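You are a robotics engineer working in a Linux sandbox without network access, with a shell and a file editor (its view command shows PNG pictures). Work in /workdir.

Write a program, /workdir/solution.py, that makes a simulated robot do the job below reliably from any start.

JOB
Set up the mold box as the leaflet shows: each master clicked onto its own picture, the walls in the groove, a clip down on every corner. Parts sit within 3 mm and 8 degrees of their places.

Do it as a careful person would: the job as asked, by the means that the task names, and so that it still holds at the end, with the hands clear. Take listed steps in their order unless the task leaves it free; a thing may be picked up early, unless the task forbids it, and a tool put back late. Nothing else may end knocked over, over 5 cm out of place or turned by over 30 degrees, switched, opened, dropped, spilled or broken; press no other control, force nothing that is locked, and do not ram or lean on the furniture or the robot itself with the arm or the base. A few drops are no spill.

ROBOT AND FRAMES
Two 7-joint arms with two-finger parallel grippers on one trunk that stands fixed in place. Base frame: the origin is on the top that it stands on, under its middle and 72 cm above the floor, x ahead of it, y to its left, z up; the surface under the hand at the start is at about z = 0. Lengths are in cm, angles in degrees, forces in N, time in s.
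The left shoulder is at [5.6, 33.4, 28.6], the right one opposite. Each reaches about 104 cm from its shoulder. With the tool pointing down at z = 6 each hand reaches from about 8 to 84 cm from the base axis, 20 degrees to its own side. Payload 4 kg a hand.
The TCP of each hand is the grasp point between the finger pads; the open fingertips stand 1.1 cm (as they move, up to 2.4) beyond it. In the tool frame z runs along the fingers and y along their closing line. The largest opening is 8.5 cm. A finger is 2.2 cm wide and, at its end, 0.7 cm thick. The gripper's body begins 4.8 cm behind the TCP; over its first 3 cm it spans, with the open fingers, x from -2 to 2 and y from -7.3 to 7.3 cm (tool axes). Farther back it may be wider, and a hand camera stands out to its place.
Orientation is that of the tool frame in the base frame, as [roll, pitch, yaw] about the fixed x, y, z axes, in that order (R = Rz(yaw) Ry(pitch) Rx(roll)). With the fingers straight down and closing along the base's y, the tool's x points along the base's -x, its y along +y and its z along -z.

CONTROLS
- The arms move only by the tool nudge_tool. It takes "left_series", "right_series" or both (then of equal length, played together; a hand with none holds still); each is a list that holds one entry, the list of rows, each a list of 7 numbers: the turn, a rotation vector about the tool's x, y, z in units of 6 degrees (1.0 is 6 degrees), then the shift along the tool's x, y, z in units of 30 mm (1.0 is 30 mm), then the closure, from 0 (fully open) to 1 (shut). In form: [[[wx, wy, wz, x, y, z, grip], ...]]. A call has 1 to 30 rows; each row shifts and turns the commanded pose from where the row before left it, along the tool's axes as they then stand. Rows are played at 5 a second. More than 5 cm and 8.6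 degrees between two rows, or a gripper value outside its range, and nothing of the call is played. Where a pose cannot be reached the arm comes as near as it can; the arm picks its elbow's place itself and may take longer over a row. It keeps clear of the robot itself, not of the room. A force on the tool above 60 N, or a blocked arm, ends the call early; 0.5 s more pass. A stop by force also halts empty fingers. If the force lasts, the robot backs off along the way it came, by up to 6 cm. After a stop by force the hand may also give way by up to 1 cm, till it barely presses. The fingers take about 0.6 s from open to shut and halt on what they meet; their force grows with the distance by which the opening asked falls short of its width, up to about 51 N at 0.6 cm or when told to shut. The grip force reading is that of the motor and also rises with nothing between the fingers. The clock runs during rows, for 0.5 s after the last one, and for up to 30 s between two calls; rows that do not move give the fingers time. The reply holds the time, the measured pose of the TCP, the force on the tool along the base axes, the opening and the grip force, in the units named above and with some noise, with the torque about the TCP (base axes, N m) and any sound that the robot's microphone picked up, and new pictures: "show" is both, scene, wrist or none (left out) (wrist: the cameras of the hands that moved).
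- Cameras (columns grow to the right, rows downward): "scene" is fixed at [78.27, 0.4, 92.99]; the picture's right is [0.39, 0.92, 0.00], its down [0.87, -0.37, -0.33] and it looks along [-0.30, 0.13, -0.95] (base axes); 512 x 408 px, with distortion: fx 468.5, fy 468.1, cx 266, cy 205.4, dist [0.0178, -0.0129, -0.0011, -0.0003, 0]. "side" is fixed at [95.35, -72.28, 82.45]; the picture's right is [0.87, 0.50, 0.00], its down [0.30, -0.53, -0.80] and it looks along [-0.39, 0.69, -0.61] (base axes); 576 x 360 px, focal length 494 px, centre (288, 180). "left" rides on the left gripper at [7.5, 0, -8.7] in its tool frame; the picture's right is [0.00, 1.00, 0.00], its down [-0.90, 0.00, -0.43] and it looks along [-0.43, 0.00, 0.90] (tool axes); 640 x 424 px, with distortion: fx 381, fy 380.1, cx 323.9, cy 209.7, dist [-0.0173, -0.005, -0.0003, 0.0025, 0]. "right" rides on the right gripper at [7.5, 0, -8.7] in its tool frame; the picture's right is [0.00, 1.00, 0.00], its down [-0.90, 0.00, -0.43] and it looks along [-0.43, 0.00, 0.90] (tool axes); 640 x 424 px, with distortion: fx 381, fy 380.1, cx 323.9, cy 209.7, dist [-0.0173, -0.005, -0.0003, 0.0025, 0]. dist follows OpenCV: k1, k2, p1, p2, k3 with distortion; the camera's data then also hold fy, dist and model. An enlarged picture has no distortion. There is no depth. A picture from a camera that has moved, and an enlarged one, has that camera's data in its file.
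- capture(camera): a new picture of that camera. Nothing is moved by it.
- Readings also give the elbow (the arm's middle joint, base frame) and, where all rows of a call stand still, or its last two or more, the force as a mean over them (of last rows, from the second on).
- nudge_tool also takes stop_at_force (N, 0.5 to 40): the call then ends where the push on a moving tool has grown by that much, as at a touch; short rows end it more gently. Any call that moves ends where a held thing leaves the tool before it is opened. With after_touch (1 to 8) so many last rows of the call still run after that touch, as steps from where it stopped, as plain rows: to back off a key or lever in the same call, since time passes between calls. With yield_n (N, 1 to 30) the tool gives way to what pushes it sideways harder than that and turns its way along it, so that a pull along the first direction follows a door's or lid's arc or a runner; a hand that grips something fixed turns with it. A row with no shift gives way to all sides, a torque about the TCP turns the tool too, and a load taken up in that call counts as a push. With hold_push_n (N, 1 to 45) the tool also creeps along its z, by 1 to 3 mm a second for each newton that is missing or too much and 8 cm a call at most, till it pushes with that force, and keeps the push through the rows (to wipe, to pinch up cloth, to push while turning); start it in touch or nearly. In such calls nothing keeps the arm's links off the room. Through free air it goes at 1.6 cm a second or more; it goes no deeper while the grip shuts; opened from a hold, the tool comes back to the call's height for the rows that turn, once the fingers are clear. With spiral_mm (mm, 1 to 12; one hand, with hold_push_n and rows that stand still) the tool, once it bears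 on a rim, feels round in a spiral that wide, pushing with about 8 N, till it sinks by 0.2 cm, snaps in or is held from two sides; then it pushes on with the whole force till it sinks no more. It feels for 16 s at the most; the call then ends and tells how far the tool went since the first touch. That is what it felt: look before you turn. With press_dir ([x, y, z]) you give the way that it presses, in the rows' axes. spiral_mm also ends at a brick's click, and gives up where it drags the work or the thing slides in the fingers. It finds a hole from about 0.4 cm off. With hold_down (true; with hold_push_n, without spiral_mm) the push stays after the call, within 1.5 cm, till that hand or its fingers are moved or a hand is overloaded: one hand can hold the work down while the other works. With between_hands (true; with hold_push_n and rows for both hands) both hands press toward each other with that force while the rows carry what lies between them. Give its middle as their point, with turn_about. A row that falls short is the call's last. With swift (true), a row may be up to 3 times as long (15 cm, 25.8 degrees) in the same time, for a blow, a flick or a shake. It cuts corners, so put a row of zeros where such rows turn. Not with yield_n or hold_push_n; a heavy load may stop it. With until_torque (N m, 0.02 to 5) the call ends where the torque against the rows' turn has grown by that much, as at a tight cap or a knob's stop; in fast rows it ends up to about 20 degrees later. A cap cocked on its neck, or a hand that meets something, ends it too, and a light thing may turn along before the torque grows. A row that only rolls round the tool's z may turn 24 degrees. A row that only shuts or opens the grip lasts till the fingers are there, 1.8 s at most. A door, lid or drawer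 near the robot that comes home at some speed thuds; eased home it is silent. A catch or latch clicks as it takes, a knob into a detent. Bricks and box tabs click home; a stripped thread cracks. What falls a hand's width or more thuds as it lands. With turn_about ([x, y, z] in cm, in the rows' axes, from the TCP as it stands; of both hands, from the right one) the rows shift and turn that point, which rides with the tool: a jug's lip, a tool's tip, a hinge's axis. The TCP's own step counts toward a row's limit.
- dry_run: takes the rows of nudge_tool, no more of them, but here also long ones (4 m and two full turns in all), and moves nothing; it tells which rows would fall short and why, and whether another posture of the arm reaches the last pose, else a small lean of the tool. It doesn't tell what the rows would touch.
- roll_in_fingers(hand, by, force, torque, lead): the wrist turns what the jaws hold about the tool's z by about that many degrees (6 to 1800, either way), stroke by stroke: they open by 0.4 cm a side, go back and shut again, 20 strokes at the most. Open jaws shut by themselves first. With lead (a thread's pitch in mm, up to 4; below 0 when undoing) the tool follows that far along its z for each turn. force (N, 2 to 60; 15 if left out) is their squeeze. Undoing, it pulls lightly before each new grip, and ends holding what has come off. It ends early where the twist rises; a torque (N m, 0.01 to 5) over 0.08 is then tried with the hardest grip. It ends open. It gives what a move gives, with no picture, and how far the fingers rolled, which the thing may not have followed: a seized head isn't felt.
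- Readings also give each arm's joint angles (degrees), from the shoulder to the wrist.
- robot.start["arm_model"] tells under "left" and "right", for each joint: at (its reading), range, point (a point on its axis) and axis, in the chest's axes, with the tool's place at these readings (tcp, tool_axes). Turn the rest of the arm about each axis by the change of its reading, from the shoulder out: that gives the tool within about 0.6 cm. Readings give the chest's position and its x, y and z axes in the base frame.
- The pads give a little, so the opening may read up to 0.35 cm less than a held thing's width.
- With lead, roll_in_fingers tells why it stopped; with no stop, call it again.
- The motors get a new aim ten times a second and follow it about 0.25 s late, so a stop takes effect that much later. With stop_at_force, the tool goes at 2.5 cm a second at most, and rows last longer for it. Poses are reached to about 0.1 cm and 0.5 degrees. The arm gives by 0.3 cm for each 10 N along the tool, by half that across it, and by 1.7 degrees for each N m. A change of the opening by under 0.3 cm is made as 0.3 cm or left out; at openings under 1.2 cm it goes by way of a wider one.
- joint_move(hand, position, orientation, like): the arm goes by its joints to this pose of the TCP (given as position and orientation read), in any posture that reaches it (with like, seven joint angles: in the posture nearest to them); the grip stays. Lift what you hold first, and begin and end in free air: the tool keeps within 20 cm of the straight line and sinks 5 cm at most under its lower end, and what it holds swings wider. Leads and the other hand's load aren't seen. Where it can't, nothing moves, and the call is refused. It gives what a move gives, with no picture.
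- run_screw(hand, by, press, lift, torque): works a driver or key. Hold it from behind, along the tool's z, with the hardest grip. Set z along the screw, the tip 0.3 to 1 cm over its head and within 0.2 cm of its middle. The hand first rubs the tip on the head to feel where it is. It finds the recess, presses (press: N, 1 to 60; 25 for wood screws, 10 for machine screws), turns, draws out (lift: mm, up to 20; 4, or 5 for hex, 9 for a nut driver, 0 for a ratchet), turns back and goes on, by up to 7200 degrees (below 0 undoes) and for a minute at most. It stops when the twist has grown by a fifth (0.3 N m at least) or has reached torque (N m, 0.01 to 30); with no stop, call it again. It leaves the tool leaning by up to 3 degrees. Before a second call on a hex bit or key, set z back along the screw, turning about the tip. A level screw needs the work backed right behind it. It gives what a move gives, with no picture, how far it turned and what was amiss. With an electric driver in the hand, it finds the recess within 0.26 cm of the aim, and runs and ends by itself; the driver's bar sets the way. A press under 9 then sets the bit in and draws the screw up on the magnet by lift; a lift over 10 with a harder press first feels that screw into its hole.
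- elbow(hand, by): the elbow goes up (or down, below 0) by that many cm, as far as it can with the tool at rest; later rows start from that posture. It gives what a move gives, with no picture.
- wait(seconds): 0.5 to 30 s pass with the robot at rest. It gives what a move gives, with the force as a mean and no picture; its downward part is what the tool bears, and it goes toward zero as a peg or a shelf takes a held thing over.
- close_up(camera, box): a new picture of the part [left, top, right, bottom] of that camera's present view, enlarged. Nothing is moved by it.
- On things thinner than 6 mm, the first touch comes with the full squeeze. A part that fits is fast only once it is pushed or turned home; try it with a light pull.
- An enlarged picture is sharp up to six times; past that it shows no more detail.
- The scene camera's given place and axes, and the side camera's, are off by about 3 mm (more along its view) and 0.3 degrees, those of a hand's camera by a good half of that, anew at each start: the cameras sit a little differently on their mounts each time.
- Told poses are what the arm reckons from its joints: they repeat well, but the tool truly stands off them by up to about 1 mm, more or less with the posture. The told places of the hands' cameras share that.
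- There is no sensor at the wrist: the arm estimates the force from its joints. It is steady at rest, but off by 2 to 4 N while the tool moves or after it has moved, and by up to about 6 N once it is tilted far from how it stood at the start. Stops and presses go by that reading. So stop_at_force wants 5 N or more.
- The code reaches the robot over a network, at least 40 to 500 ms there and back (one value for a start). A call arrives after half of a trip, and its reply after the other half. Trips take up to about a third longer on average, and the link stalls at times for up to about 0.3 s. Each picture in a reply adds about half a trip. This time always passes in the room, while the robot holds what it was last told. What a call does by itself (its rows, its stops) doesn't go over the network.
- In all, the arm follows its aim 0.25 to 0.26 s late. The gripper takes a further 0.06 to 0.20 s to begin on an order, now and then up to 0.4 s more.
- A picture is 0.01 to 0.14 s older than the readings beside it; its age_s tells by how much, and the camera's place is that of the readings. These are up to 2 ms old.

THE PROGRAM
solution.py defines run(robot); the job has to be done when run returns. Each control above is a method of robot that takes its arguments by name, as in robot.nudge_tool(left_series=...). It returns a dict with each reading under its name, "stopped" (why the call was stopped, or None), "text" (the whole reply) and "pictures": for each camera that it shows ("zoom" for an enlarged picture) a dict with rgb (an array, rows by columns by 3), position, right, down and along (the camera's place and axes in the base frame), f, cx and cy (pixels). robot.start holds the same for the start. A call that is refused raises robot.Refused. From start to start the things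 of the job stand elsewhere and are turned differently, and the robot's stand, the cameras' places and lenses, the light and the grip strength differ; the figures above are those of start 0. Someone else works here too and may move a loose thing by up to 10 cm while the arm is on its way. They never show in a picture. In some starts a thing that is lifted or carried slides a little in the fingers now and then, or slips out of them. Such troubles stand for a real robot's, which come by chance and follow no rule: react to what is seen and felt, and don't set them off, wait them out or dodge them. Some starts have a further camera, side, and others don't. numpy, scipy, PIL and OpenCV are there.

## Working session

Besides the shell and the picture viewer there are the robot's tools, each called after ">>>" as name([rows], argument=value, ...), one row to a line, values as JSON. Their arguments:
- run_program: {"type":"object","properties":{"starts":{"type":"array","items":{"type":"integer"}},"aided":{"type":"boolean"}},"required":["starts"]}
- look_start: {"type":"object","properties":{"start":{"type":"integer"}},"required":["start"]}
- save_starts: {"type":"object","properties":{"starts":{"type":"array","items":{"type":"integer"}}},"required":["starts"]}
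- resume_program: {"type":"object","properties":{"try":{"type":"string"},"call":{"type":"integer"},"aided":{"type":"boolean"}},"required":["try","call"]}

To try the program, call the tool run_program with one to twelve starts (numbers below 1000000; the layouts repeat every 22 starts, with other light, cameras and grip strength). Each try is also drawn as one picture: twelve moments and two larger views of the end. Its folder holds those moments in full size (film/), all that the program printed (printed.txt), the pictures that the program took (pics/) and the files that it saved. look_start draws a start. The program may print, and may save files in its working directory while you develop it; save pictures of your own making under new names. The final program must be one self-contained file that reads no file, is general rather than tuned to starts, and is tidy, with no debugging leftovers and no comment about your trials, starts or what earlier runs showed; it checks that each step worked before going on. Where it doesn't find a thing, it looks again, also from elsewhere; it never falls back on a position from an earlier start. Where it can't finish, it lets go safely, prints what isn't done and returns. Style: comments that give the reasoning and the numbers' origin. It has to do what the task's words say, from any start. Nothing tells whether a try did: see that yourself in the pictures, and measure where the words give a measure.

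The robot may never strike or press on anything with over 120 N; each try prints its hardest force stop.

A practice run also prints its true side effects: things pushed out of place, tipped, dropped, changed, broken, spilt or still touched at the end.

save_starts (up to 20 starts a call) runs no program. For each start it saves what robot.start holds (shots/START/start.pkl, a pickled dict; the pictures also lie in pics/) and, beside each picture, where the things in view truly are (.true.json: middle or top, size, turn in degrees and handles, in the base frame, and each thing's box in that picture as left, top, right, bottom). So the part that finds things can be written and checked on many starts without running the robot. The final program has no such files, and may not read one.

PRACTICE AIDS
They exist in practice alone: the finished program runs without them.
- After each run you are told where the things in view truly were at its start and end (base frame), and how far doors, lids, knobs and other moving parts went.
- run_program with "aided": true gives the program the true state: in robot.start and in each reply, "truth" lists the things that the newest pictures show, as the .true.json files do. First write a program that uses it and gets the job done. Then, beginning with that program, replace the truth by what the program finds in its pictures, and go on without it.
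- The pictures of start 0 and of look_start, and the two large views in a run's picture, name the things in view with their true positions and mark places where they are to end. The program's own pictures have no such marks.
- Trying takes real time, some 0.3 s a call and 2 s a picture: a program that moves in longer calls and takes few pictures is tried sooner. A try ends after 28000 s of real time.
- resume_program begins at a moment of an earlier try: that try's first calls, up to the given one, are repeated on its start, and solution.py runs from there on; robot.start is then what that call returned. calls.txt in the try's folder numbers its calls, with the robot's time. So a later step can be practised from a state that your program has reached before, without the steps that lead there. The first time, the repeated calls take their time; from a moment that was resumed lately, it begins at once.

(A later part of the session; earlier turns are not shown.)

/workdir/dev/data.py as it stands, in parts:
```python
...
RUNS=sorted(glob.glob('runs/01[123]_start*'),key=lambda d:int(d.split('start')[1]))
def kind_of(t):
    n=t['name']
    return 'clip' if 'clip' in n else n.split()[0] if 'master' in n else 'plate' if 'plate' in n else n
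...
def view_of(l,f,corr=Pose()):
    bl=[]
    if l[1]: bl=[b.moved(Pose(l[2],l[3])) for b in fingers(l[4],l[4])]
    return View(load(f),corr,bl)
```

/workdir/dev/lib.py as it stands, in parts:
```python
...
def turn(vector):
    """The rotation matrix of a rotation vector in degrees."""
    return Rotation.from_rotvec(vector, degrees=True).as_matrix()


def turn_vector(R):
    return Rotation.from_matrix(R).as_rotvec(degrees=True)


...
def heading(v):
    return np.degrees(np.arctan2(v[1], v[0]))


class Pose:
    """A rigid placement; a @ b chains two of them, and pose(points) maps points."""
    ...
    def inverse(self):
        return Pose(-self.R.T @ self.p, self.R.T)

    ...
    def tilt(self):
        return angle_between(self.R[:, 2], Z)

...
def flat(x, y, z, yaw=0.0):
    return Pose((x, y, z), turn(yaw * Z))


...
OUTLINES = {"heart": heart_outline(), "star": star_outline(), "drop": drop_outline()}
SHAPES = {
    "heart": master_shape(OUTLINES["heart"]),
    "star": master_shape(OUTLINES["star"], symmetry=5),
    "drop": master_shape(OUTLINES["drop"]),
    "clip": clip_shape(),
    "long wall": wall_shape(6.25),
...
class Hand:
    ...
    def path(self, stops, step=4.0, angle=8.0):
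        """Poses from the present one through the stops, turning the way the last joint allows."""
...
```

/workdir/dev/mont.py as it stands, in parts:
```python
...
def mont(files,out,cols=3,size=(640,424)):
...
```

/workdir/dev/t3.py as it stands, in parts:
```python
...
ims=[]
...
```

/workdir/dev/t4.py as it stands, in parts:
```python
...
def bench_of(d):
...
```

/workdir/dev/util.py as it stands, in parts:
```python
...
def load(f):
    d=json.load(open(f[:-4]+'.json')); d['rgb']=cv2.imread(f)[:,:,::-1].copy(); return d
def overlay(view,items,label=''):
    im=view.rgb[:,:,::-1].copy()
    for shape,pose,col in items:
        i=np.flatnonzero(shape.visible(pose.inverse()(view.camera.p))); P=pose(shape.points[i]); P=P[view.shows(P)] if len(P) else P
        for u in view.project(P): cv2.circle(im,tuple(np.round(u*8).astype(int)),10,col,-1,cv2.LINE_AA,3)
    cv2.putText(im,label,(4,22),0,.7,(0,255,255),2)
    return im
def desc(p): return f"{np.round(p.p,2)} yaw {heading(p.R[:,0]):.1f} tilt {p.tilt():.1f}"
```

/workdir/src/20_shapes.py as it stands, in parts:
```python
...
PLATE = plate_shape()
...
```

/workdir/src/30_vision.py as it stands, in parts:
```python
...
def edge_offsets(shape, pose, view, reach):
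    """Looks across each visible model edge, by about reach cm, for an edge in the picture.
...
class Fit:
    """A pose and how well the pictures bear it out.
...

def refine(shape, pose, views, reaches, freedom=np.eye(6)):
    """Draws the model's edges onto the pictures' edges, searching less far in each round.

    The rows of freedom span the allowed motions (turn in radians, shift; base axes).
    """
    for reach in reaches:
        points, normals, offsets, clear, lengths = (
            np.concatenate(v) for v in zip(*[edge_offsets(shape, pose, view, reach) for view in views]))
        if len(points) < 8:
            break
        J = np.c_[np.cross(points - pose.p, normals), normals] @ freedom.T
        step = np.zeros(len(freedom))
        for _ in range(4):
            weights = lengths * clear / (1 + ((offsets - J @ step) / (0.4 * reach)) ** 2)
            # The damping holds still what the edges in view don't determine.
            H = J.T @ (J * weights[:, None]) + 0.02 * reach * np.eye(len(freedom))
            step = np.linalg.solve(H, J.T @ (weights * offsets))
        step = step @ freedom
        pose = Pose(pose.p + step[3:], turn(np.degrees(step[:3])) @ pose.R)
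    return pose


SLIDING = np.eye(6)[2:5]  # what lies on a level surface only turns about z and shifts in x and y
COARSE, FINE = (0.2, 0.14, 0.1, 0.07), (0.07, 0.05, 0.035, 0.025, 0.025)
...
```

```bash
cd /workdir && cat src/50_bench.py dev/t3.py dev/t4.py dev/data.py dev/c1.py dev/build.sh dev/util.py dev/mont.py
```

```text
# ---------------------------------------------------------------------------------- bench

KIT = {"star": 1, "heart": 1, "drop": 1, "long wall": 2, "short wall": 2, "clip": 4}
WALLS = ("long wall", "short wall")
SMALL_PARTS = ("star", "heart", "drop", "clip")
HUES = (-12, 25, 55, 222)  # pink, orange, yellow and blue, where the board is grey
LEAFLET_LEAN = Pose(R=turn(-27 * X))  # about its lower edge, which is the x axis of its frame
LEAFLET = Box.between((-21.5, -0.8, 0), (21.5, 1.5, 30.2)).moved(LEAFLET_LEAN)


class Part:
    def __init__(self, kind, pose):
        self.kind, self.shape, self.pose = kind, SHAPES[kind], pose
        self.seat = None  # its pose in the plate's frame, once it is in place


class Bench:
    """Where the things on the table are believed to be."""

    def __init__(self):
        self.plate = self.board = self.leaflet = None
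        self.parts, self.holders = [], []

    def ground(self, points):
        """The height of plate, board or table under the points; rims count for the lower one."""
        heights = np.zeros(len(points))
        for pose, half, top in ((self.board, BOARD_HALF, BOARD_TOP), (self.plate, PLATE_HALF, PLATE_TOP)):
            heights[(abs(pose.inverse()(points)[:, :2]) < np.subtract(half, 0.5)).all(1)] = top
        return heights

    def hover(self, shape, pose):
        """How far the part is above the ground."""
        corners = pose(shape.corners)
        return (corners[:, 2] - self.ground(corners)).min()

    def grounded(self, shape, pose, eye):
        """The pose slid along the line of sight until the part touches the ground."""
        ray = pose.p - eye
        for _ in range(2):
            pose = pose.shifted(-ray * self.hover(shape, pose) / ray[2])
        return pose

    def locate(self, shape, views, guesses):
        """The best fit near any of the guesses, for a part that rests on something.

        A picture tells a part's distance only to about 2 %. Within that the part is taken to
        touch the ground, and to lie flat unless a tilted pose fits clearly better.
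        """
        eye, fits = views[-1].camera.p, []
        for guess in guesses:
            pose = refine(shape, guess, views, COARSE + FINE[:2])
            doubt = 0.15 + 0.025 * np.linalg.norm(pose.p - eye)
            if abs(self.hover(shape, pose)) < doubt and len(views) == 1:
                pose = self.grounded(shape, pose, eye)
            fit = Fit(shape, refine(shape, pose, views, FINE[2:]), views)
            if -doubt < self.hover(shape, fit.pose) < doubt + 1.5:
                fits.append(fit)
            up = max((*pose.R.T, *-pose.R.T), key=lambda axis: axis[2])
            if angle_between(up, Z) < 25:
                level = self.grounded(shape, Pose(pose.p, turn(swing(up, Z)) @ pose.R), eye)
                fits.append(Fit(shape, refine(shape, level, views, COARSE[1:] + FINE, SLIDING), views))
                fits[-1].merit += 0.04 * fits[-1].length
        return max(fits, key=lambda fit: fit.merit, default=None)

    def spots(self, view):
        """Places in a wide picture that stand out from the surface around them, likeliest
        first, each with the kinds of part that it might be."""
        xs, ys = np.arange(-42, 42, 0.25), np.arange(-26, 26, 0.25)
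        grid = self.board(lattice(xs, ys, 1.0))
        valid = view.shows(grid) & ~LEAFLET.moved(self.leaflet).hides(grid, view.camera.p)
        on_board = valid & (self.ground(grid) == BOARD_TOP)
        if on_board.sum() < 1000:
            return []
        image = view.sample(view.project(grid).reshape(len(xs), len(ys), 2), view.rgb).astype(np.float32)
        image *= 100 / np.median(image.reshape(-1, 3)[on_board], axis=0)
        valid = cv2.erode(valid.reshape(image.shape[:2]).astype(np.uint8), np.ones((5, 5), np.uint8))
        grid = grid.reshape(image.shape)
        red, green, blue = np.moveaxis(image, 2, 0)
        teal = valid * (np.minimum(green, blue) - red - 0.5 * abs(blue - green) > 6)
        _, _, stats, middles = cv2.connectedComponentsWithStats(
            cv2.morphologyEx(teal.astype(np.uint8), cv2.MORPH_CLOSE, np.ones((5, 5), np.uint8)))
        found = [(1000 + area, view.on_level(view.project(grid[int(row), int(column)]), 3.4), WALLS)
                 for area, (column, row) in zip(stats[1:, 4], middles[1:]) if area > 25]
        # A median filter keeps the board's straight edges, but wipes out the parts.
        step = image - 2.0 * cv2.medianBlur(np.clip(image / 2, 0, 255).astype(np.uint8), 41)
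        light = step.mean(2)
        salience = cv2.GaussianBlur(np.linalg.norm(step - light[..., None], axis=2)
                                    + 0.25 * np.maximum(light, 0), (0, 0), 3.0) * valid
        hue, saturation, _ = np.moveaxis(cv2.cvtColor(cv2.GaussianBlur(image, (0, 0), 2), cv2.COLOR_RGB2HSV), 2, 0)
        for index in map(tuple, np.argwhere((salience == cv2.dilate(salience, np.ones((9, 9)))) & (salience > 5))):
            off = abs((np.subtract(HUES, hue[index]) + 180) % 360 - 180).min()
            found.append((salience[index] * (0.3 + saturation[index] * (off < 25)), grid[index], SMALL_PARTS))
        self.dbg = image, salience, teal
        return [spot[1:] for spot in sorted(found, key=lambda spot: -spot[0])]
from data import *
from mont import mont
import lib
LEAN=Pose(R=turn(-27*X))
def find_plate(v):
    white=v.smooth.min(2)
    inside=np.vstack([border(6.9,5.15),border(4.8,3.0)])
    return scan(v,white,inside,border(9.2,7.4),lattice(np.arange(20,75,.7),np.arange(-40,40,.7),2.4),np.arange(0,180,6))
def find_board(v,plate):
    grey=v.smooth[...,2]/(v.smooth[...,0]+1)
    steps=np.arange(-6,6.1,.5); yaw=heading(plate.R[:,0])
    b=scan(v,grey,border(29.3,15.3),border(31,17),lattice(steps,steps,0)+[*plate.p[:2],1],yaw+np.arange(-15,16))
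    return refine(BOARD,b,[v],(.5,.4,.3,.2,.2),SLIDING)
def find_leaflet(v,board):
    white=cv2.morphologyEx(v.smooth.min(2),cv2.MORPH_CLOSE,np.ones((5,5)))
    def pts(a,low): return LEAN(np.array([(x,0,low) for x in np.linspace(-a,a,16)]+[(s*a,0,z) for s in(-1,1) for z in np.arange(2,16,1.5)]))
    return scan(v,white,pts(20.3,.7),pts(22,-1),board(lattice(np.arange(-22,22,.7),np.arange(15,34,.7),-1)),heading(board.R[:,0])+np.arange(-16,17,2))
ims=[]
for d in RUNS:
    L,T=load_run(d); v=view_of(*L[0]); t0=time.time()
    p=find_plate(v); t1=time.time()
    z=[view_of(l,f) for l,f in L if l[0][0]=='scene' and kind_of(l[0][1])=='plate'][0]
    fits=sorted([Fit(PLATE,refine(PLATE,p@flat(0,0,0,a),[z],(.6,.4,.3)+COARSE+FINE,SLIDING),[z]) for a in(0,180)],key=lambda f:-f.merit)
    p=fits[0].pose; b=find_board(v,p); t2=time.time(); lf=find_leaflet(v,b); t3=time.time()
    tp=[t for t in T if 'plate' in t['name']][0]; tl=[t for t in T if 'leaflet' in t['name']][0]
    print(d[-2:],np.round(p.p-tp['centre'],1)[:2],round(heading(p.R[:,0])-tp['yaw'],1),[round(f.quality,2) for f in fits],'board',desc(p.inverse()@b)[:30],round(Fit(BOARD,b,[v],.2).quality,2),'leaf',np.round(flat(*tl['centre'],tl['yaw']).inverse()(lf.p),1)[:2],round(heading(lf.R[:,0])-tl['yaw']),f'{t1-t0:.1f} {t2-t1:.1f} {t3-t2:.1f}')
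from data import *
from mont import mont
src=open('dev/t3.py').read(); exec(src[src.index('LEAN='):src.index('ims=[]')])
def bench_of(d):
    L,T=load_run(d); v=view_of(*L[0]); c=d+'/bench.pkl'
    if not os.path.exists(c):
        p=find_plate(v); z=[view_of(l,f) for l,f in L if l[0][0]=='scene' and kind_of(l[0][1])=='plate'][0]
        p=max([Fit(PLATE,refine(PLATE,p@flat(0,0,0,a),[z],(.6,.4,.3)+COARSE+FINE,SLIDING),[z]) for a in(0,180)],key=lambda f:f.merit).pose
        tp=[t for t in T if 'plate' in t['name']][0]; fix=flat(*tp['centre'][:2],2.4,tp['yaw'])@p.inverse()
        corr=v.told.inverse()@fix@v.told; p=fix@p; v=view_of(*L[0],corr)
        b=find_board(v,p); pickle.dump([(x.p,x.R) for x in (corr,p,b,find_leaflet(v,b))],open(c,'wb'))
    B=Bench(); corr,B.plate,B.board,B.leaflet=[Pose(*x) for x in pickle.load(open(c,'rb'))]
    return B,corr,L,T
if __name__=='__main__':
  ims=[]
  for d in RUNS:
    B,corr,L,T=bench_of(d); v=view_of(*L[0],corr); t0=time.time()
    S=B.spots(v); out=[]
    pegs=B.plate([(x,0,0) for x in PEG_X.values()])
    S=[s for s in S if s[1]==WALLS or B.ground(s[0][None])[0]<2]
    for t in T:
        k=kind_of(t)
        if k in KIT:
            c=[(np.linalg.norm(s[0][:2]-t['centre'][:2]),i) for i,s in enumerate(S) if k in s[1]]; e,i=min(c); out.append(f'{k[:2]}{i}:{e:.1f}')
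    print(d[-2:],len(S),sum(s[1]==WALLS for s in S),' '.join(out),f'{time.time()-t0:.1f}',np.round((B.plate.inverse()@B.board).p[:2],2))
    im,sal,teal=B.dbg
    ims.append(np.vstack([np.clip(im,0,255)[:,:,::-1].transpose(1,0,2),np.dstack([teal*200,np.clip(sal*4,0,255),np.clip(sal*4,0,255)]).transpose(1,0,2)]).astype(np.uint8))
  mont(ims[:],'view/a.png',8,(250,310))
from util import *
import os
RUNS=sorted(glob.glob('runs/01[123]_start*'),key=lambda d:int(d.split('start')[1]))
def kind_of(t):
    n=t['name']
    return 'clip' if 'clip' in n else n.split()[0] if 'master' in n else 'plate' if 'plate' in n else n
def load_run(d):
    log,T=pickle.load(open(d+'/log.pkl','rb'))
    files=sorted(f for f in glob.glob(d+'/pics/*.png') if not os.path.basename(f).startswith('000'))
    files.pop(1)
    assert len(files)==len(log),(d,len(files),len(log))
    return [(l,f) for l,f in zip(log,files)],T
def view_of(l,f,corr=Pose()):
    bl=[]
    if l[1]: bl=[b.moved(Pose(l[2],l[3])) for b in fingers(l[4],l[4])]
    return View(load(f),corr,bl)

def run(robot):
    import pickle,time,builtins
    LOG=open('log.txt','w'); print=lambda *a:builtins.print(*a,file=LOG,flush=True)
    hands={s:Hand(robot,s) for s in('left','right')}
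    scene=Camera(robot,'scene')
    log=[]
    def keep(tag,v,hand=None):
        log.append((tag,hand.side if hand else None,hand.pose.p.tolist() if hand else None,hand.pose.R.tolist() if hand else None,hand.opening if hand else None))
    def park(h):
        up=h.pose; up.p[2]=max(up.p[2],min(36,up.p[2]+12))
        print('park',h.side,h.move(up,h.facing(np.array([42,42*h.outward,36.]),35)),h.reading('joint angles'),h.reading('elbow'))
    for h in hands.values():
        park(h)
        h.reply=robot.joint_move(hand=h.side,position=h.reading('position').tolist(),orientation=h.reading('orientation').tolist(),like=[-13,8,0,88,0,84,145]); print('jm',h.reply['text'])
    r=robot.capture(camera='scene'); T=r['truth']; keep('scene',None); print(len(T),[t['name'] for t in T],r['taken'],r['text'])
    for t in robot.start['truth']+robot.close_up(camera='scene',box=[130,100,380,300])['truth']:
        if not any(t['name']==u['name'] and np.linalg.norm(np.subtract(t['centre'],u['centre']))<1 for u in T): T.append(t)
    print(len(T))
    for t in T:
        if any(k in t['name'] for k in('master','clip','wall','plate')):
            keep(('scene',t),scene.zoom(t['centre'],8 if 'wall' in t['name'] else 11 if 'plate' in t['name'] else 3.5))
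    plate=[t for t in T if 'plate' in t['name']][0]
    rng=np.random.default_rng(int(abs(robot.start['left_position'][0])*100))
    for h in hands.values():
        P=np.array(plate['centre'])
        for tw in (40,140,240):
            g=h.facing(np.array([P[0],P[1],14.]),tw); g.p+=g.R[:,0]*-1.0
            h.move(g); keep(('cal',plate),h.camera.zoom(P,11),h)
            print(h.side,tw,h.reading('joint angles'),h.reading('elbow'))
        for t in T:
            P=np.array(t['centre'])
            if any(k in t['name'] for k in('master','clip','wall')) and (P[1]>0)==(h.side=='left'):
                g=h.facing(np.array([P[0],P[1],13.]),rng.uniform(20,300))
                if 'wall' in t['name']:
                    g=min([Pose(g.p,tool_axes(t['yaw']+a)) for a in(0,180)],key=lambda g:abs(h.twist(g)-160))
                st=h.move(g)
                if 'wall' not in t['name']: g.p[2]=10; st=h.move(g)
                keep(('look',t),h.camera.zoom(P+[0,0,1.5*('wall' in t['name'])],7.5 if 'wall' in t['name'] else 3.),h)
                print(h.side,t['name'],P,round(h.twist(g)),st,np.round(h.pose.p-g.p,2),h.reading('joint angles'),h.reading('elbow'))
                g.p[2]=13; h.move(g)
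        g=h.pose; h.move(h.facing(np.array([45,10*h.outward,20.]),90),h.facing(np.array([45,10*h.outward,34.]),35)); park(h)
    pickle.dump((log,T),open('log.pkl','wb'))
#!/bin/bash
# usage: build.sh [extra files]  -> solution.py
cd /workdir; cat src/*.py "$@" > solution.py; cat src/*.py > dev/lib.py
from lib import *
import json,glob,pickle,time,sys
def load(f):
    d=json.load(open(f[:-4]+'.json')); d['rgb']=cv2.imread(f)[:,:,::-1].copy(); return d
def overlay(view,items,label=''):
    im=view.rgb[:,:,::-1].copy()
    for shape,pose,col in items:
        i=np.flatnonzero(shape.visible(pose.inverse()(view.camera.p))); P=pose(shape.points[i]); P=P[view.shows(P)] if len(P) else P
        for u in view.project(P): cv2.circle(im,tuple(np.round(u*8).astype(int)),10,col,-1,cv2.LINE_AA,3)
    cv2.putText(im,label,(4,22),0,.7,(0,255,255),2)
    return im
def desc(p): return f"{np.round(p.p,2)} yaw {heading(p.R[:,0]):.1f} tilt {p.tilt():.1f}"
import cv2,sys,numpy as np
def mont(files,out,cols=3,size=(640,424)):
    ims=[]
    for f in files:
        im=cv2.imread(f) if isinstance(f,str) else f
        s=min(size[0]/im.shape[1],size[1]/im.shape[0])
        im=cv2.resize(im,None,fx=s,fy=s,interpolation=cv2.INTER_CUBIC if s>1 else cv2.INTER_AREA)
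        c=np.zeros((size[1],size[0],3),np.uint8); c[:im.shape[0],:im.shape[1]]=im[:size[1],:size[0]]
        if isinstance(f,str): cv2.putText(c,f.split('/')[-1][:-4],(3,14),0,0.5,(0,255,255),1)
        ims.append(c)
    while len(ims)%cols: ims.append(np.zeros_like(ims[0]))
    cv2.imwrite(out,np.vstack([np.hstack(ims[i:i+cols]) for i in range(0,len(ims),cols)]))
if __name__=='__main__':
    w=int(sys.argv[3])
    mont(sys.argv[4:],sys.argv[1],int(sys.argv[2]),(w,int(w*424/640)))
```

```bash
cd /workdir && ls runs | head -40 && ls runs/012_start4* | head -20 && cat dev/t1.py dev/t2.py && cat shots/0/pics/*scene.true.json | head -c 1500
```

```text
003_start0
004_start1
005_start2
006_start2
007_start2
008_start2
009_start2
010_start40
010_start41
011_start40
011_start41
012_start42
012_start43
012_start44
012_start45
012_start46
012_start47
012_start48
012_start49
012_start50
012_start51
013_start52
013_start53
013_start54
013_start55
013_start56
013_start57
013_start58
013_start59
013_start60
013_start61
013_start65
runs/012_start42:
bench.pkl
calls.txt
film
film.png
log.pkl
pics
printed.txt
solution.py

runs/012_start43:
bench.pkl
calls.txt
film
film.png
log.pkl
pics
printed.txt
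solution.py

from util import *
from mont import mont
x,=pickle.load(open('dev/cal7.pkl','rb')); corr=Pose(x[3:6],Rotation.from_rotvec(x[:3]).as_matrix())
ims=[]
for f,k,c in [('007_start2/pics/030','star',[37.9,-12.5,1.6]),('007_start2/pics/037','star',[37.9,-12.5,1.6]),('007_start2/pics/041','star',[37.9,-12.5,1.6]),('007_start2/pics/048','heart',[63.9,-26.4,1.6]),('007_start2/pics/052','heart',[63.9,-26.4,1.6]),('005_start2/pics/003','drop',[67.2,1.6,.6]),('005_start2/pics/006','drop',[67.2,1.6,.6]),('005_start2/pics/017','clip',[41.1,2.2,1.8]),('005_start2/pics/014','clip',[41.1,2.2,1.8]),('009_start2/pics/205','clip',[55.7,-5.4,3.7]),('008_start2/pics/108','heart',[51,-3.8,3.3]),('009_start2/pics/059','star',[50.7,2.4,3.2])]:
    v=View(load(f'runs/{f}_zoom.png'),corr); S=SHAPES[k]; t0=time.time()
    g=search(S,v,np.array(c)+[.3,-.2,.2],.8,16); t1=time.time()
    fits=sorted([Fit(S,refine(S,p,[v],COARSE+FINE),[v]) for p in g],key=lambda f:-f.merit)
    b=fits[0]; o=[f for f in fits if not alike(S,f.pose,b.pose)][0]
    print(k,f'{t1-t0:.1f} {time.time()-t1:.1f}',desc(b.pose),f'q {b.quality:.2f} m {b.merit:.1f} | next',desc(o.pose),f'{o.quality:.2f} {o.merit:.1f}')
    ims.append(overlay(v,[(S,b.pose,(0,255,0))]))
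mont(ims,'view/a.png',4,(480,318))
from data import *
from mont import mont
ims=[];ims2=[]
for d in RUNS[:]:
    if int(d.split('start')[1]) not in (47,48,52,54,57,59,61): continue
    L,T=load_run(d)
    ims+=[cv2.imread(f) for l,f in L if l[0][0]=='scene' and kind_of(l[0][1])!='plate']
    ims2+=[cv2.imread(f) for l,f in L if l[0][0]=='look']
mont(ims,'view/a.png',11,(180,150)); mont(ims2,'view/b.png',11,(180,130))
{"time_s": 0.0, "things": [{"name": "long wall", "centre": [50.5, -9.0, 3.4], "size": [12.5, 0.5, 4.8], "yaw": 90.0, "tilt": 0, "foot_top_z": [1.0, 5.8], "box": [129, 234, 195, 266]}, {"name": "long wall", "centre": [43.5, -9.0, 3.4], "size": [12.5, 0.5, 4.8], "yaw": 90.0, "tilt": 0, "foot_top_z": [1.0, 5.8], "box": [118, 203, 184, 235]}, {"name": "short wall", "centre": [44.0, 25.5, 3.4], "size": [7.9, 0.5, 4.8], "yaw": 180.0, "tilt": 0, "foot_top_z": [1.0, 5.8], "box": [300, 139, 320, 180]}, {"name": "short wall", "centre": [44.0, 32.5, 3.4], "size": [7.9, 0.5, 4.8], "yaw": 180.0, "tilt": 0, "foot_top_z": [1.0, 5.8], "box": [330, 127, 351, 168]}, {"name": "corner clip", "centre": [40.8, 3.2, 1.8], "size": [2.6, 2.6, 1.6], "yaw": -119.0, "tilt": 0, "foot_top_z": [1.0, 2.6], "box": [198, 180, 213, 195]}, {"name": "corner clip", "centre": [35.4, 35.5, 1.8], "size": [2.6, 2.6, 1.6], "yaw": 131.0, "tilt": 0, "foot_top_z": [1.0, 2.6], "box": [327, 107, 343, 122]}, {"name": "corner clip", "centre": [36.8, 22.5, 1.8], "size": [2.6, 2.6, 1.6], "yaw": -164.0, "tilt": 0, "foot_top_z": [1.0, 2.6], "box": [274, 130, 292, 148]}, {"name": "corner clip", "centre": [43.3, 38.3, 1.8], "size": [2.6, 2.6, 1.6], "yaw": 18.0, "tilt": 0, "foot_top_z": [1.0, 2.6], "box": [354, 130, 371, 148]}, {"name": "heart master", "centre": [35.3, 5.6, 1.6], "size": [2.9, 2.8, 1.1], "yaw": 82.0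, "tilt": 0, "foot_top_z": [1.0, 2.1], "box": [199, 155, 213, 169]}, {"name": "star master", "centre": [58.8, -10.9, 1
```

View /workdir/start0/pics/000_side.png

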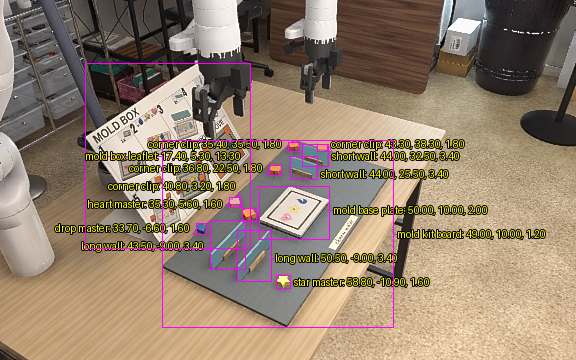

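```bash
cd /workdir && python - <<'E'
import re
s=open('src/30_vision.py').read()
old=s[s.index('def refine('):s.index('SLIDING = ')]
new='''def solve(J, offsets, weights, reach, damping, pull=0.0):
    """The step that best explains the offsets; those that stay large count less."""
    step = np.zeros(J.shape[1])
    for _ in range(4):
        trust = weights / (1 + ((offsets - J @ step) / (0.4 * reach)) ** 2)
        step = np.linalg.solve(J.T @ (J * trust[:, None]) + np.diag(damping), J.T @ (trust * offsets) + pull)
    return step


def nudged(pose, step):
    return Pose(pose.p + step[3:], turn(np.degrees(step[:3])) @ pose.R)


def refine(shape, pose, views, reaches, freedom=np.eye(6)):
    """Draws the model's edges onto the pictures' edges, searching less far in each round.

    The rows of freedom span the allowed motions (turn in radians, shift; base axes).
    """
    for reach in reaches:
        points, normals, offsets, clear, lengths = (
            np.concatenate(v) for v in zip(*[edge_offsets(shape, pose, view, reach) for view in views]))
        if len(points) < 8:
            break
        J = np.c_[np.cross(points - pose.p, normals), normals] @ freedom.T
        damping = np.full(len(freedom), 0.02 * reach)  # holds still what the edges don't determine
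        pose = nudged(pose, solve(J, offsets, lengths * clear, reach, damping) @ freedom)
    return pose


def calibrate(views, plate):
    """How a hand's camera sits on its mount, and where the plate is, from views all round it."""
    seat = np.zeros(6)
    prior = 0.02 ** 2 / np.repeat([np.radians(0.2), 0.2], 3) ** 2  # edge noise over the mount's play
    for reach in (0.3, 0.3) + COARSE + FINE:
        rows = []
        for view in views:
            view.camera = camera = view.told @ nudged(Pose(), seat)
            points, normals, offsets, clear, lengths = edge_offsets(PLATE, plate, view, reach)
            rows.append(np.c_[np.c_[np.cross(points - plate.p, normals), normals] @ SLIDING.T,
                              -np.cross(points - camera.p, normals) @ camera.R, -normals @ camera.R,
                              offsets, lengths * clear])
        rows = np.vstack(rows)
        step = solve(rows[:, :9], rows[:, 9], rows[:, 10], reach,
                     np.r_[np.full(3, 1e-3), prior], np.r_[np.zeros(3), -prior * seat])
        plate, seat = nudged(plate, step[:3] @ SLIDING), seat + step[3:]
    return nudged(Pose(), seat), plate


'''
s=s.replace(old,new)
open('src/30_vision.py','w').write(s)
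E
dev/build.sh
cat > dev/t5.py <<'E'
from t4 import *
for d in RUNS:
    B,corr,L,T=bench_of(d); out={}
    for side in('left','right'):
        V=[view_of(l,f) for l,f in L if l[0][0]=='cal' and l[1]==side]; t0=time.time()
        c,p=calibrate(V,B.plate); out[side]=(c.p,c.R,p.p,p.R)
        V=[view_of(l,f,c) for l,f in L if l[0][0]=='cal' and l[1]==side]
        fr=[p.inverse()@refine(PLATE,p,[v],FINE*2) for v in V]
        print(d[-2:],side[0],np.round(c.p,2),np.round(turn_vector(c.R),2),np.round((B.plate.inverse()@p).p[:2],2),f'{heading((B.plate.inverse()@p).R[:,0]):.2f} q{Fit(PLATE,p,V).quality:.2f}',np.round(np.abs([f.p for f in fr]).max(0),3),np.round(max(f.tilt() for f in fr),2))
    pickle.dump(out,open(d+'/cal.pkl','wb'))
E
PYTHONPATH=dev:$PYTHONPATH python dev/t5.py
```

```text
40 l [ 0.2  -0.24  0.09] [-0.16 -0.07 -0.03] [0.05 0.09] 0.04 q0.98 [0.015 0.008 0.009] 0.33
40 r [-0.16  0.14  0.4 ] [-0.17  0.14  0.07] [-0.04  0.03] 0.14 q0.95 [0.019 0.009 0.02 ] 0.2
41 l [-0.1   0.06  0.12] [-0.15 -0.05  0.05] [0.11 0.14] -0.02 q0.98 [0.013 0.004 0.005] 0.26
41 r [-0.   -0.09 -0.09] [-0.28 -0.13  0.03] [ 0.07 -0.15] -0.06 q0.97 [0.008 0.018 0.04 ] 0.23
42 l [-0.09 -0.07  0.26] [-0.   -0.08 -0.05] [0.03 0.11] -0.06 q0.93 [0.021 0.007 0.005] 0.25
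42 r [ 0.15 -0.03 -0.08] [-0.12  0.1   0.03] [ 0.02 -0.15] -0.02 q0.97 [0.005 0.004 0.003] 0.15
43 l [-0.05 -0.08 -0.1 ] [-0.01  0.07 -0.03] [-0.11  0.04] 0.04 q0.95 [0.039 0.018 0.032] 0.32
43 r [0.02 0.04 0.32] [-0.19 -0.07 -0.05] [0.04 0.06] 0.03 q0.93 [0.007 0.006 0.027] 0.21
44 l [-0.04 -0.09  0.17] [ 0.   -0.02  0.  ] [0.   0.09] -0.12 q0.95 [0.045 0.006 0.01 ] 0.17
44 r [-0.03 -0.03  0.06] [-0.18 -0.06  0.01] [-0.04 -0.07] -0.09 q0.96 [0.023 0.018 0.017] 0.21
45 l [-0.07 -0.18  0.07] [-0.26 -0.06  0.01] [0.03 0.04] -0.21 q0.97 [0.008 0.006 0.022] 0.14
45 r [-0.04  0.25  0.14] [-0.04  0.06  0.02] [-0.13  0.01] -0.06 q0.96 [0.006 0.014 0.008] 0.12
46 l [-0.22  0.15 -0.17] [-0.11  0.    0.03] [-0.01  0.06] -0.18 q0.97 [0.013 0.01  0.01 ] 0.15
46 r [-0.04  0.09 -0.16] [-0.11 -0.08 -0.07] [ 0.06 -0.16] 0.01 q0.96 [0.016 0.013 0.026] 0.36
47 l [-0.06 -0.05 -0.25] [-0.11  0.03 -0.03] [0.08 0.12] 0.07 q0.97 [0.013 0.017 0.021] 0.21
47 r [-0.03 -0.06  0.41] [-0.13  0.01  0.01] [ 0.05 -0.08] -0.08 q0.94 [0.008 0.004 0.006] 0.13
48 l [ 0.05  0.07 -0.05] [-0.1   0.07 -0.04] [0.1 0. ] -0.10 q0.97 [0.016 0.015 0.022] 0.15
48 r [-0.06  0.04 -0.05] [-0.05  0.21  0.07] [-0.11 -0.01] 0.04 q0.97 [0.035 0.01  0.02 ] 0.23
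49 l [-0.1  -0.21  0.13] [0.08 0.14 0.1 ] [-0.05  0.07] 0.19 q0.92 [0.038 0.013 0.088] 0.17
49 r [-0.05  0.03 -0.17] [-0.02 -0.05 -0.04] [ 0.11 -0.12] -0.03 q0.97 [0.016 0.018 0.018] 0.23
50 l [ 0.15 -0.06 -0.36] [-0.17  0.13  0.1 ] [ 0.16 -0.1 ] -0.01 q0.98 [0.01  0.002 0.018] 0.09
50 r [ 0.15 -0.13  0.21] [ 0.05 -0.1  -0.06] [-0.09 -0.  ] -0.22 q0.92 [0.014 0.026 0.037] 0.21
51 l [ 0.03 -0.03 -0.3 ] [-0.15 -0.09 -0.07] [ 0.16 -0.05] 0.27 q0.98 [0.011 0.009 0.042] 0.18
51 r [ 0.12  0.03 -0.28] [ 0.05  0.1  -0.05] [-0.17 -0.01] 0.14 q0.97 [0.007 0.004 0.014] 0.23
52 l [0.06 0.07 0.12] [-0.14  0.   -0.04] [ 0.06 -0.04] 0.12 q0.95 [0.02  0.02  0.033] 0.13
52 r [-0.07  0.01 -0.01] [-0.04 -0.17 -0.1 ] [-0.01  0.07] 0.01 q0.95 [0.015 0.011 0.031] 0.33
53 l [0.14 0.1  0.05] [-0.05  0.17  0.08] [ 0.14 -0.02] -0.08 q0.97 [0.036 0.007 0.017] 0.19
53 r [-0.01 -0.06 -0.06] [-0.   -0.02 -0.01] [-0.11 -0.02] -0.08 q0.97 [0.008 0.011 0.007] 0.14
54 l [-0.01  0.12 -0.55] [-0.21  0.11  0.04] [-0.08  0.02] 0.02 q0.93 [0.026 0.012 0.039] 0.23
54 r [ 0.07  0.03 -0.28] [ 0.08 -0.2  -0.09] [ 0.12 -0.05] 0.01 q0.92 [0.041 0.021 0.056] 0.23
55 l [ 0.03 -0.19  0.12] [-0.17 -0.19 -0.15] [0.05 0.05] 0.07 q0.95 [0.016 0.028 0.048] 0.27
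55 r [ 0.02 -0.08 -0.07] [-0.16 -0.06 -0.05] [-0.12  0.03] 0.22 q0.91 [0.029 0.008 0.038] 0.22
56 l [-0.04 -0.05 -0.07] [-0.03  0.05  0.  ] [ 0.1  -0.03] 0.16 q0.99 [0.006 0.003 0.013] 0.08
56 r [-0.06 -0.26  0.1 ] [0.06 0.   0.02] [0.02 0.06] 0.10 q0.94 [0.005 0.009 0.025] 0.21
57 l [-0.11  0.1  -0.46] [0.08 0.04 0.02] [-0.01  0.07] 0.04 q0.97 [0.005 0.003 0.007] 0.15
57 r [ 0.17 -0.01 -0.07] [-0.07  0.08  0.03] [ 0.09 -0.03] -0.01 q0.98 [0.007 0.008 0.008] 0.18
58 l [-0.07  0.01 -0.03] [-0.05 -0.04 -0.02] [ 0.07 -0.1 ] -0.03 q0.96 [0.01  0.007 0.02 ] 0.16
58 r [-0.14 -0.12  0.16] [-0.04  0.08  0.06] [-0.01 -0.11] -0.03 q0.91 [0.008 0.031 0.021] 0.19
59 l [0.12 0.01 0.08] [-0.13 -0.06 -0.06] [0.06 0.01] 0.10 q0.98 [0.005 0.003 0.006] 0.13
59 r [0.   0.18 0.27] [ 0.   -0.08 -0.02] [ 0.   -0.09] 0.01 q0.93 [0.036 0.011 0.015] 0.15
60 l [-0.11 -0.03  0.1 ] [0.01 0.14 0.06] [-0.11  0.02] -0.14 q0.94 [0.059 0.003 0.014] 0.26
60 r [-0.05  0.07 -0.11] [-0.22  0.09 -0.02] [ 0.06 -0.14] -0.02 q0.95 [0.016 0.019 0.016] 0.21
61 l [0.18 0.1  0.21] [-0.05  0.13  0.05] [-0.05 -0.04] -0.02 q0.93 [0.006 0.01  0.02 ] 0.16
61 r [-0.01 -0.1  -0.23] [-0.27 -0.07 -0.02] [0.12 0.05] -0.14 q0.96 [0.004 0.005 0.017] 0.15
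65 l [ 0.03  0.03 -0.25] [-0.07 -0.24 -0.14] [0.07 0.07] 0.18 q0.93 [0.014 0.01  0.012] 0.23
65 r [ 0.13 -0.    0.01] [-0.18 -0.16 -0.02] [-0.08 -0.05] 0.01 q0.94 [0.019 0.011 0.021] 0.35
```

```bash
cd /workdir && cat > dev/t6.py <<'E'
from t4 import *
import lib
from collections import defaultdict
items=defaultdict(list)
if not os.path.exists('dev/looks.pkl'):
  for d in RUNS:
    B,corr,L,T=bench_of(d); cal=pickle.load(open(d+'/cal.pkl','rb'))
    for l,f in L:
        if l[0][0]!='look': continue
        t=l[0][1]; k=kind_of(t)
        if t['tilt']>2 or t['foot_top_z'][0]<0.5: continue
        c=Pose(*cal[l[1]][:2]); v=view_of(l,f,c); S=SHAPES[k]
        z=1+S.box.half[2]
        fits=[Fit(S,refine(S,flat(*t['centre'][:2],z,t['yaw']+a),[v],(.3,.2)+COARSE+FINE,SLIDING),[v]) for a in ((0,90,180,270) if k in OUTLINES else (0,))]
        b=max(fits,key=lambda f:f.merit)
        if b.quality>.6: items[k].append((l,f,c.p,c.R,b.pose.p,b.pose.R,b.quality,fits.index(b)))
  pickle.dump(dict(items),open('dev/looks.pkl','wb'))
items=pickle.load(open('dev/looks.pkl','rb'))
for k,I in items.items():
    S=SHAPES[k]; dz=[];tl=[];q=[];off=defaultdict(list)
    for l,f,cp,cR,p,R,qq,a in I[:40]:
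        v=view_of(l,f,Pose(cp,cR)); P=refine(S,Pose(p,R),[v],FINE,SLIDING); F=refine(S,P,[v],FINE*2)
        dz.append(F.p-P.p); tl.append(F.tilt()); q.append(Fit(S,P,[v]).quality)
        pts,n,o,cl,le=edge_offsets(S,P,v,.04); loc=P.inverse()(pts); nl=n@P.R
        for a,b,c,e in zip(loc,nl,o,cl):
            if e>.5:
                if 'wall' in k: key=(round(a[2],2) if abs(a[2])>2.24 else 'v', 'end' if abs(a[0])>S.box.half[0]-.16 else 'side'); s=np.sign(b@(a*[key[1]=='end',key[1]=='side',key[0]!='v']))
                else:
                    key=(round(a[2],2) if min(abs(a[2]-z) for z in np.unique(S.corners[:,2]))<1e-3 else 'v', round(np.linalg.norm(a[:2])*5)/5 if k=='star' else int((np.degrees(np.arctan2(a[1],abs(a[0])))+90)//30) if k!='clip' else 0); s=np.sign(b[:2]@a[:2])
                off[key].append(c*s)
    print(k,len(I),'dp',np.round(np.mean(dz,0),3),np.round(np.std(dz,0),3),'tilt',np.round(np.median(tl),1),np.round(max(tl),1),'q',np.round([min(q),np.median(q)],2))
    print('   ',{(str(a),str(b)):(float(round(np.median(x),3)),len(x)) for (a,b),x in sorted(off.items(),key=str) if len(x)>25})
E
PYTHONPATH=dev:$PYTHONPATH python dev/t6.py
```

```text
short wall 25 dp [-0.036  0.012 -0.119] [0.011 0.022 0.015] tilt 0.5 1.7 q [0.6  0.67]
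    {('v', 'end'): (-0.001, 678), ('-2.25', 'end'): (-0.028, 46), ('2.3', 'end'): (-0.003, 142), ('2.3', 'side'): (0.001, 1118), ('2.35', 'end'): (-0.003, 90), ('2.4', 'end'): (-0.001, 80), ('2.4', 'side'): (0.0, 456)}
clip 71 dp [-0.001  0.001 -0.036] [0.036 0.033 0.081] tilt 1.8 3.3 q [0.85 0.89]
    {('v', '0'): (0.002, 1642), ('-0.6', '0'): (-0.015, 1020), ('0.2', '0'): (-0.004, 1099), ('0.77', '0'): (0.004, 2709)}
drop 21 dp [-0.     0.001  0.011] [0.008 0.006 0.022] tilt 0.5 0.8 q [0.91 0.93]
    {('v', '0'): (-0.008, 86), ('v', '1'): (-0.008, 33), ('v', '2'): (-0.004, 31), ('v', '6'): (-0.002, 102), ('-0.55', '0'): (-0.003, 80), ('-0.55', '1'): (-0.003, 93), ('-0.55', '2'): (-0.003, 96), ('-0.55', '3'): (-0.003, 58), ('-0.55', '4'): (-0.003, 57), ('-0.55', '5'): (-0.004, 113), ('0.55', '0'): (0.002, 252), ('0.55', '1'): (0.003, 210), ('0.55', '2'): (0.003, 210), ('0.55', '3'): (0.004, 126), ('0.55', '4'): (0.003, 126), ('0.55', '5'): (0.002, 252)}
long wall 26 dp [0.044 0.032 0.168] [0.13  0.069 0.316] tilt 0.5 11.4 q [0.62 0.66]
    {('v', 'end'): (-0.003, 697), ('-2.25', 'end'): (-0.005, 46), ('2.3', 'end'): (-0.001, 116), ('2.3', 'side'): (0.0, 1407), ('2.35', 'end'): (0.004, 51), ('2.4', 'end'): (0.004, 89), ('2.4', 'side'): (0.005, 1381)}
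heart 18 dp [-0.005 -0.003 -0.026] [0.01  0.011 0.02 ] tilt 0.6 0.8 q [0.89 0.97]
    {('v', '0'): (0.003, 70), ('v', '3'): (-0.011, 105), ('v', '4'): (-0.008, 80), ('v', '5'): (-0.005, 98), ('-0.55', '0'): (-0.002, 68), ('-0.55', '1'): (-0.006, 50), ('-0.55', '2'): (-0.009, 50), ('-0.55', '3'): (-0.007, 54), ('-0.55', '4'): (-0.006, 78), ('-0.55', '5'): (-0.005, 62), ('0.55', '0'): (0.003, 180), ('0.55', '1'): (0.001, 144), ('0.55', '2'): (-0.001, 144), ('0.55', '3'): (0.0, 144), ('0.55', '4'): (0.001, 180), ('0.55', '5'): (0.002, 144)}
star 17 dp [-0.01  -0.002 -0.107] [0.032 0.033 0.029] tilt 0.3 0.5 q [0.92 0.95]
    {('v', '0.8'): (-0.008, 224), ('v', '1.6'): (0.002, 462), ('-0.55', '0.8'): (-0.014, 60), ('-0.55', '1.0'): (-0.011, 140), ('-0.55', '1.2'): (-0.006, 155), ('-0.55', '1.4'): (-0.003, 79), ('-0.55', '1.6'): (-0.002, 79), ('0.55', '0.8'): (-0.011, 169), ('0.55', '1.0'): (-0.008, 340), ('0.55', '1.2'): (-0.003, 340), ('0.55', '1.4'): (0.0, 170), ('0.55', '1.6'): (0.002, 169)}
```

```bash
cd /workdir && cat > dev/t7.py <<'E'
from t4 import *
items=pickle.load(open('dev/looks.pkl','rb')); ims=[]
for k,idx in (('short wall',(0,9)),('long wall',(0,9))):
  for i in idx:
    l,f,cp,cR,p,R,qq,a=items[k][i]; S=SHAPES[k]
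    v=view_of(l,f,Pose(cp,cR)); P=Pose(p,R); F=refine(S,P,[v],FINE*2)
    print(k,desc(P),desc(F),l[0][1]['centre'],v.size)
    ims.append(overlay(v,[(S,P,(0,255,0))]))
mont(ims,'view/a.png',2,(800,530))
E
PYTHONPATH=dev:$PYTHONPATH python dev/t7.py
```

```text
short wall [49.14 15.14  3.4 ] yaw 135.1 tilt 0.0 [49.09 15.18  3.29] yaw 135.1 tilt 0.5 [49.1, 15.2, 3.4] [640 422]
short wall [43.98 22.48  3.4 ] yaw 179.9 tilt 0.0 [43.94 22.48  3.29] yaw 179.8 tilt 0.3 [44.0, 22.5, 3.4] [640 422]
long wall [ 29.29 -13.73   3.4 ] yaw 45.1 tilt 0.0 [ 29.44 -13.38   4.16] yaw 45.1 tilt 6.9 [29.3, -13.8, 3.4] [640 422]
long wall [ 50.6  -18.94   3.4 ] yaw 90.1 tilt 0.0 [ 50.64 -18.91   4.02] yaw 90.1 tilt 0.8 [50.5, -19.0, 3.4] [640 422]
```

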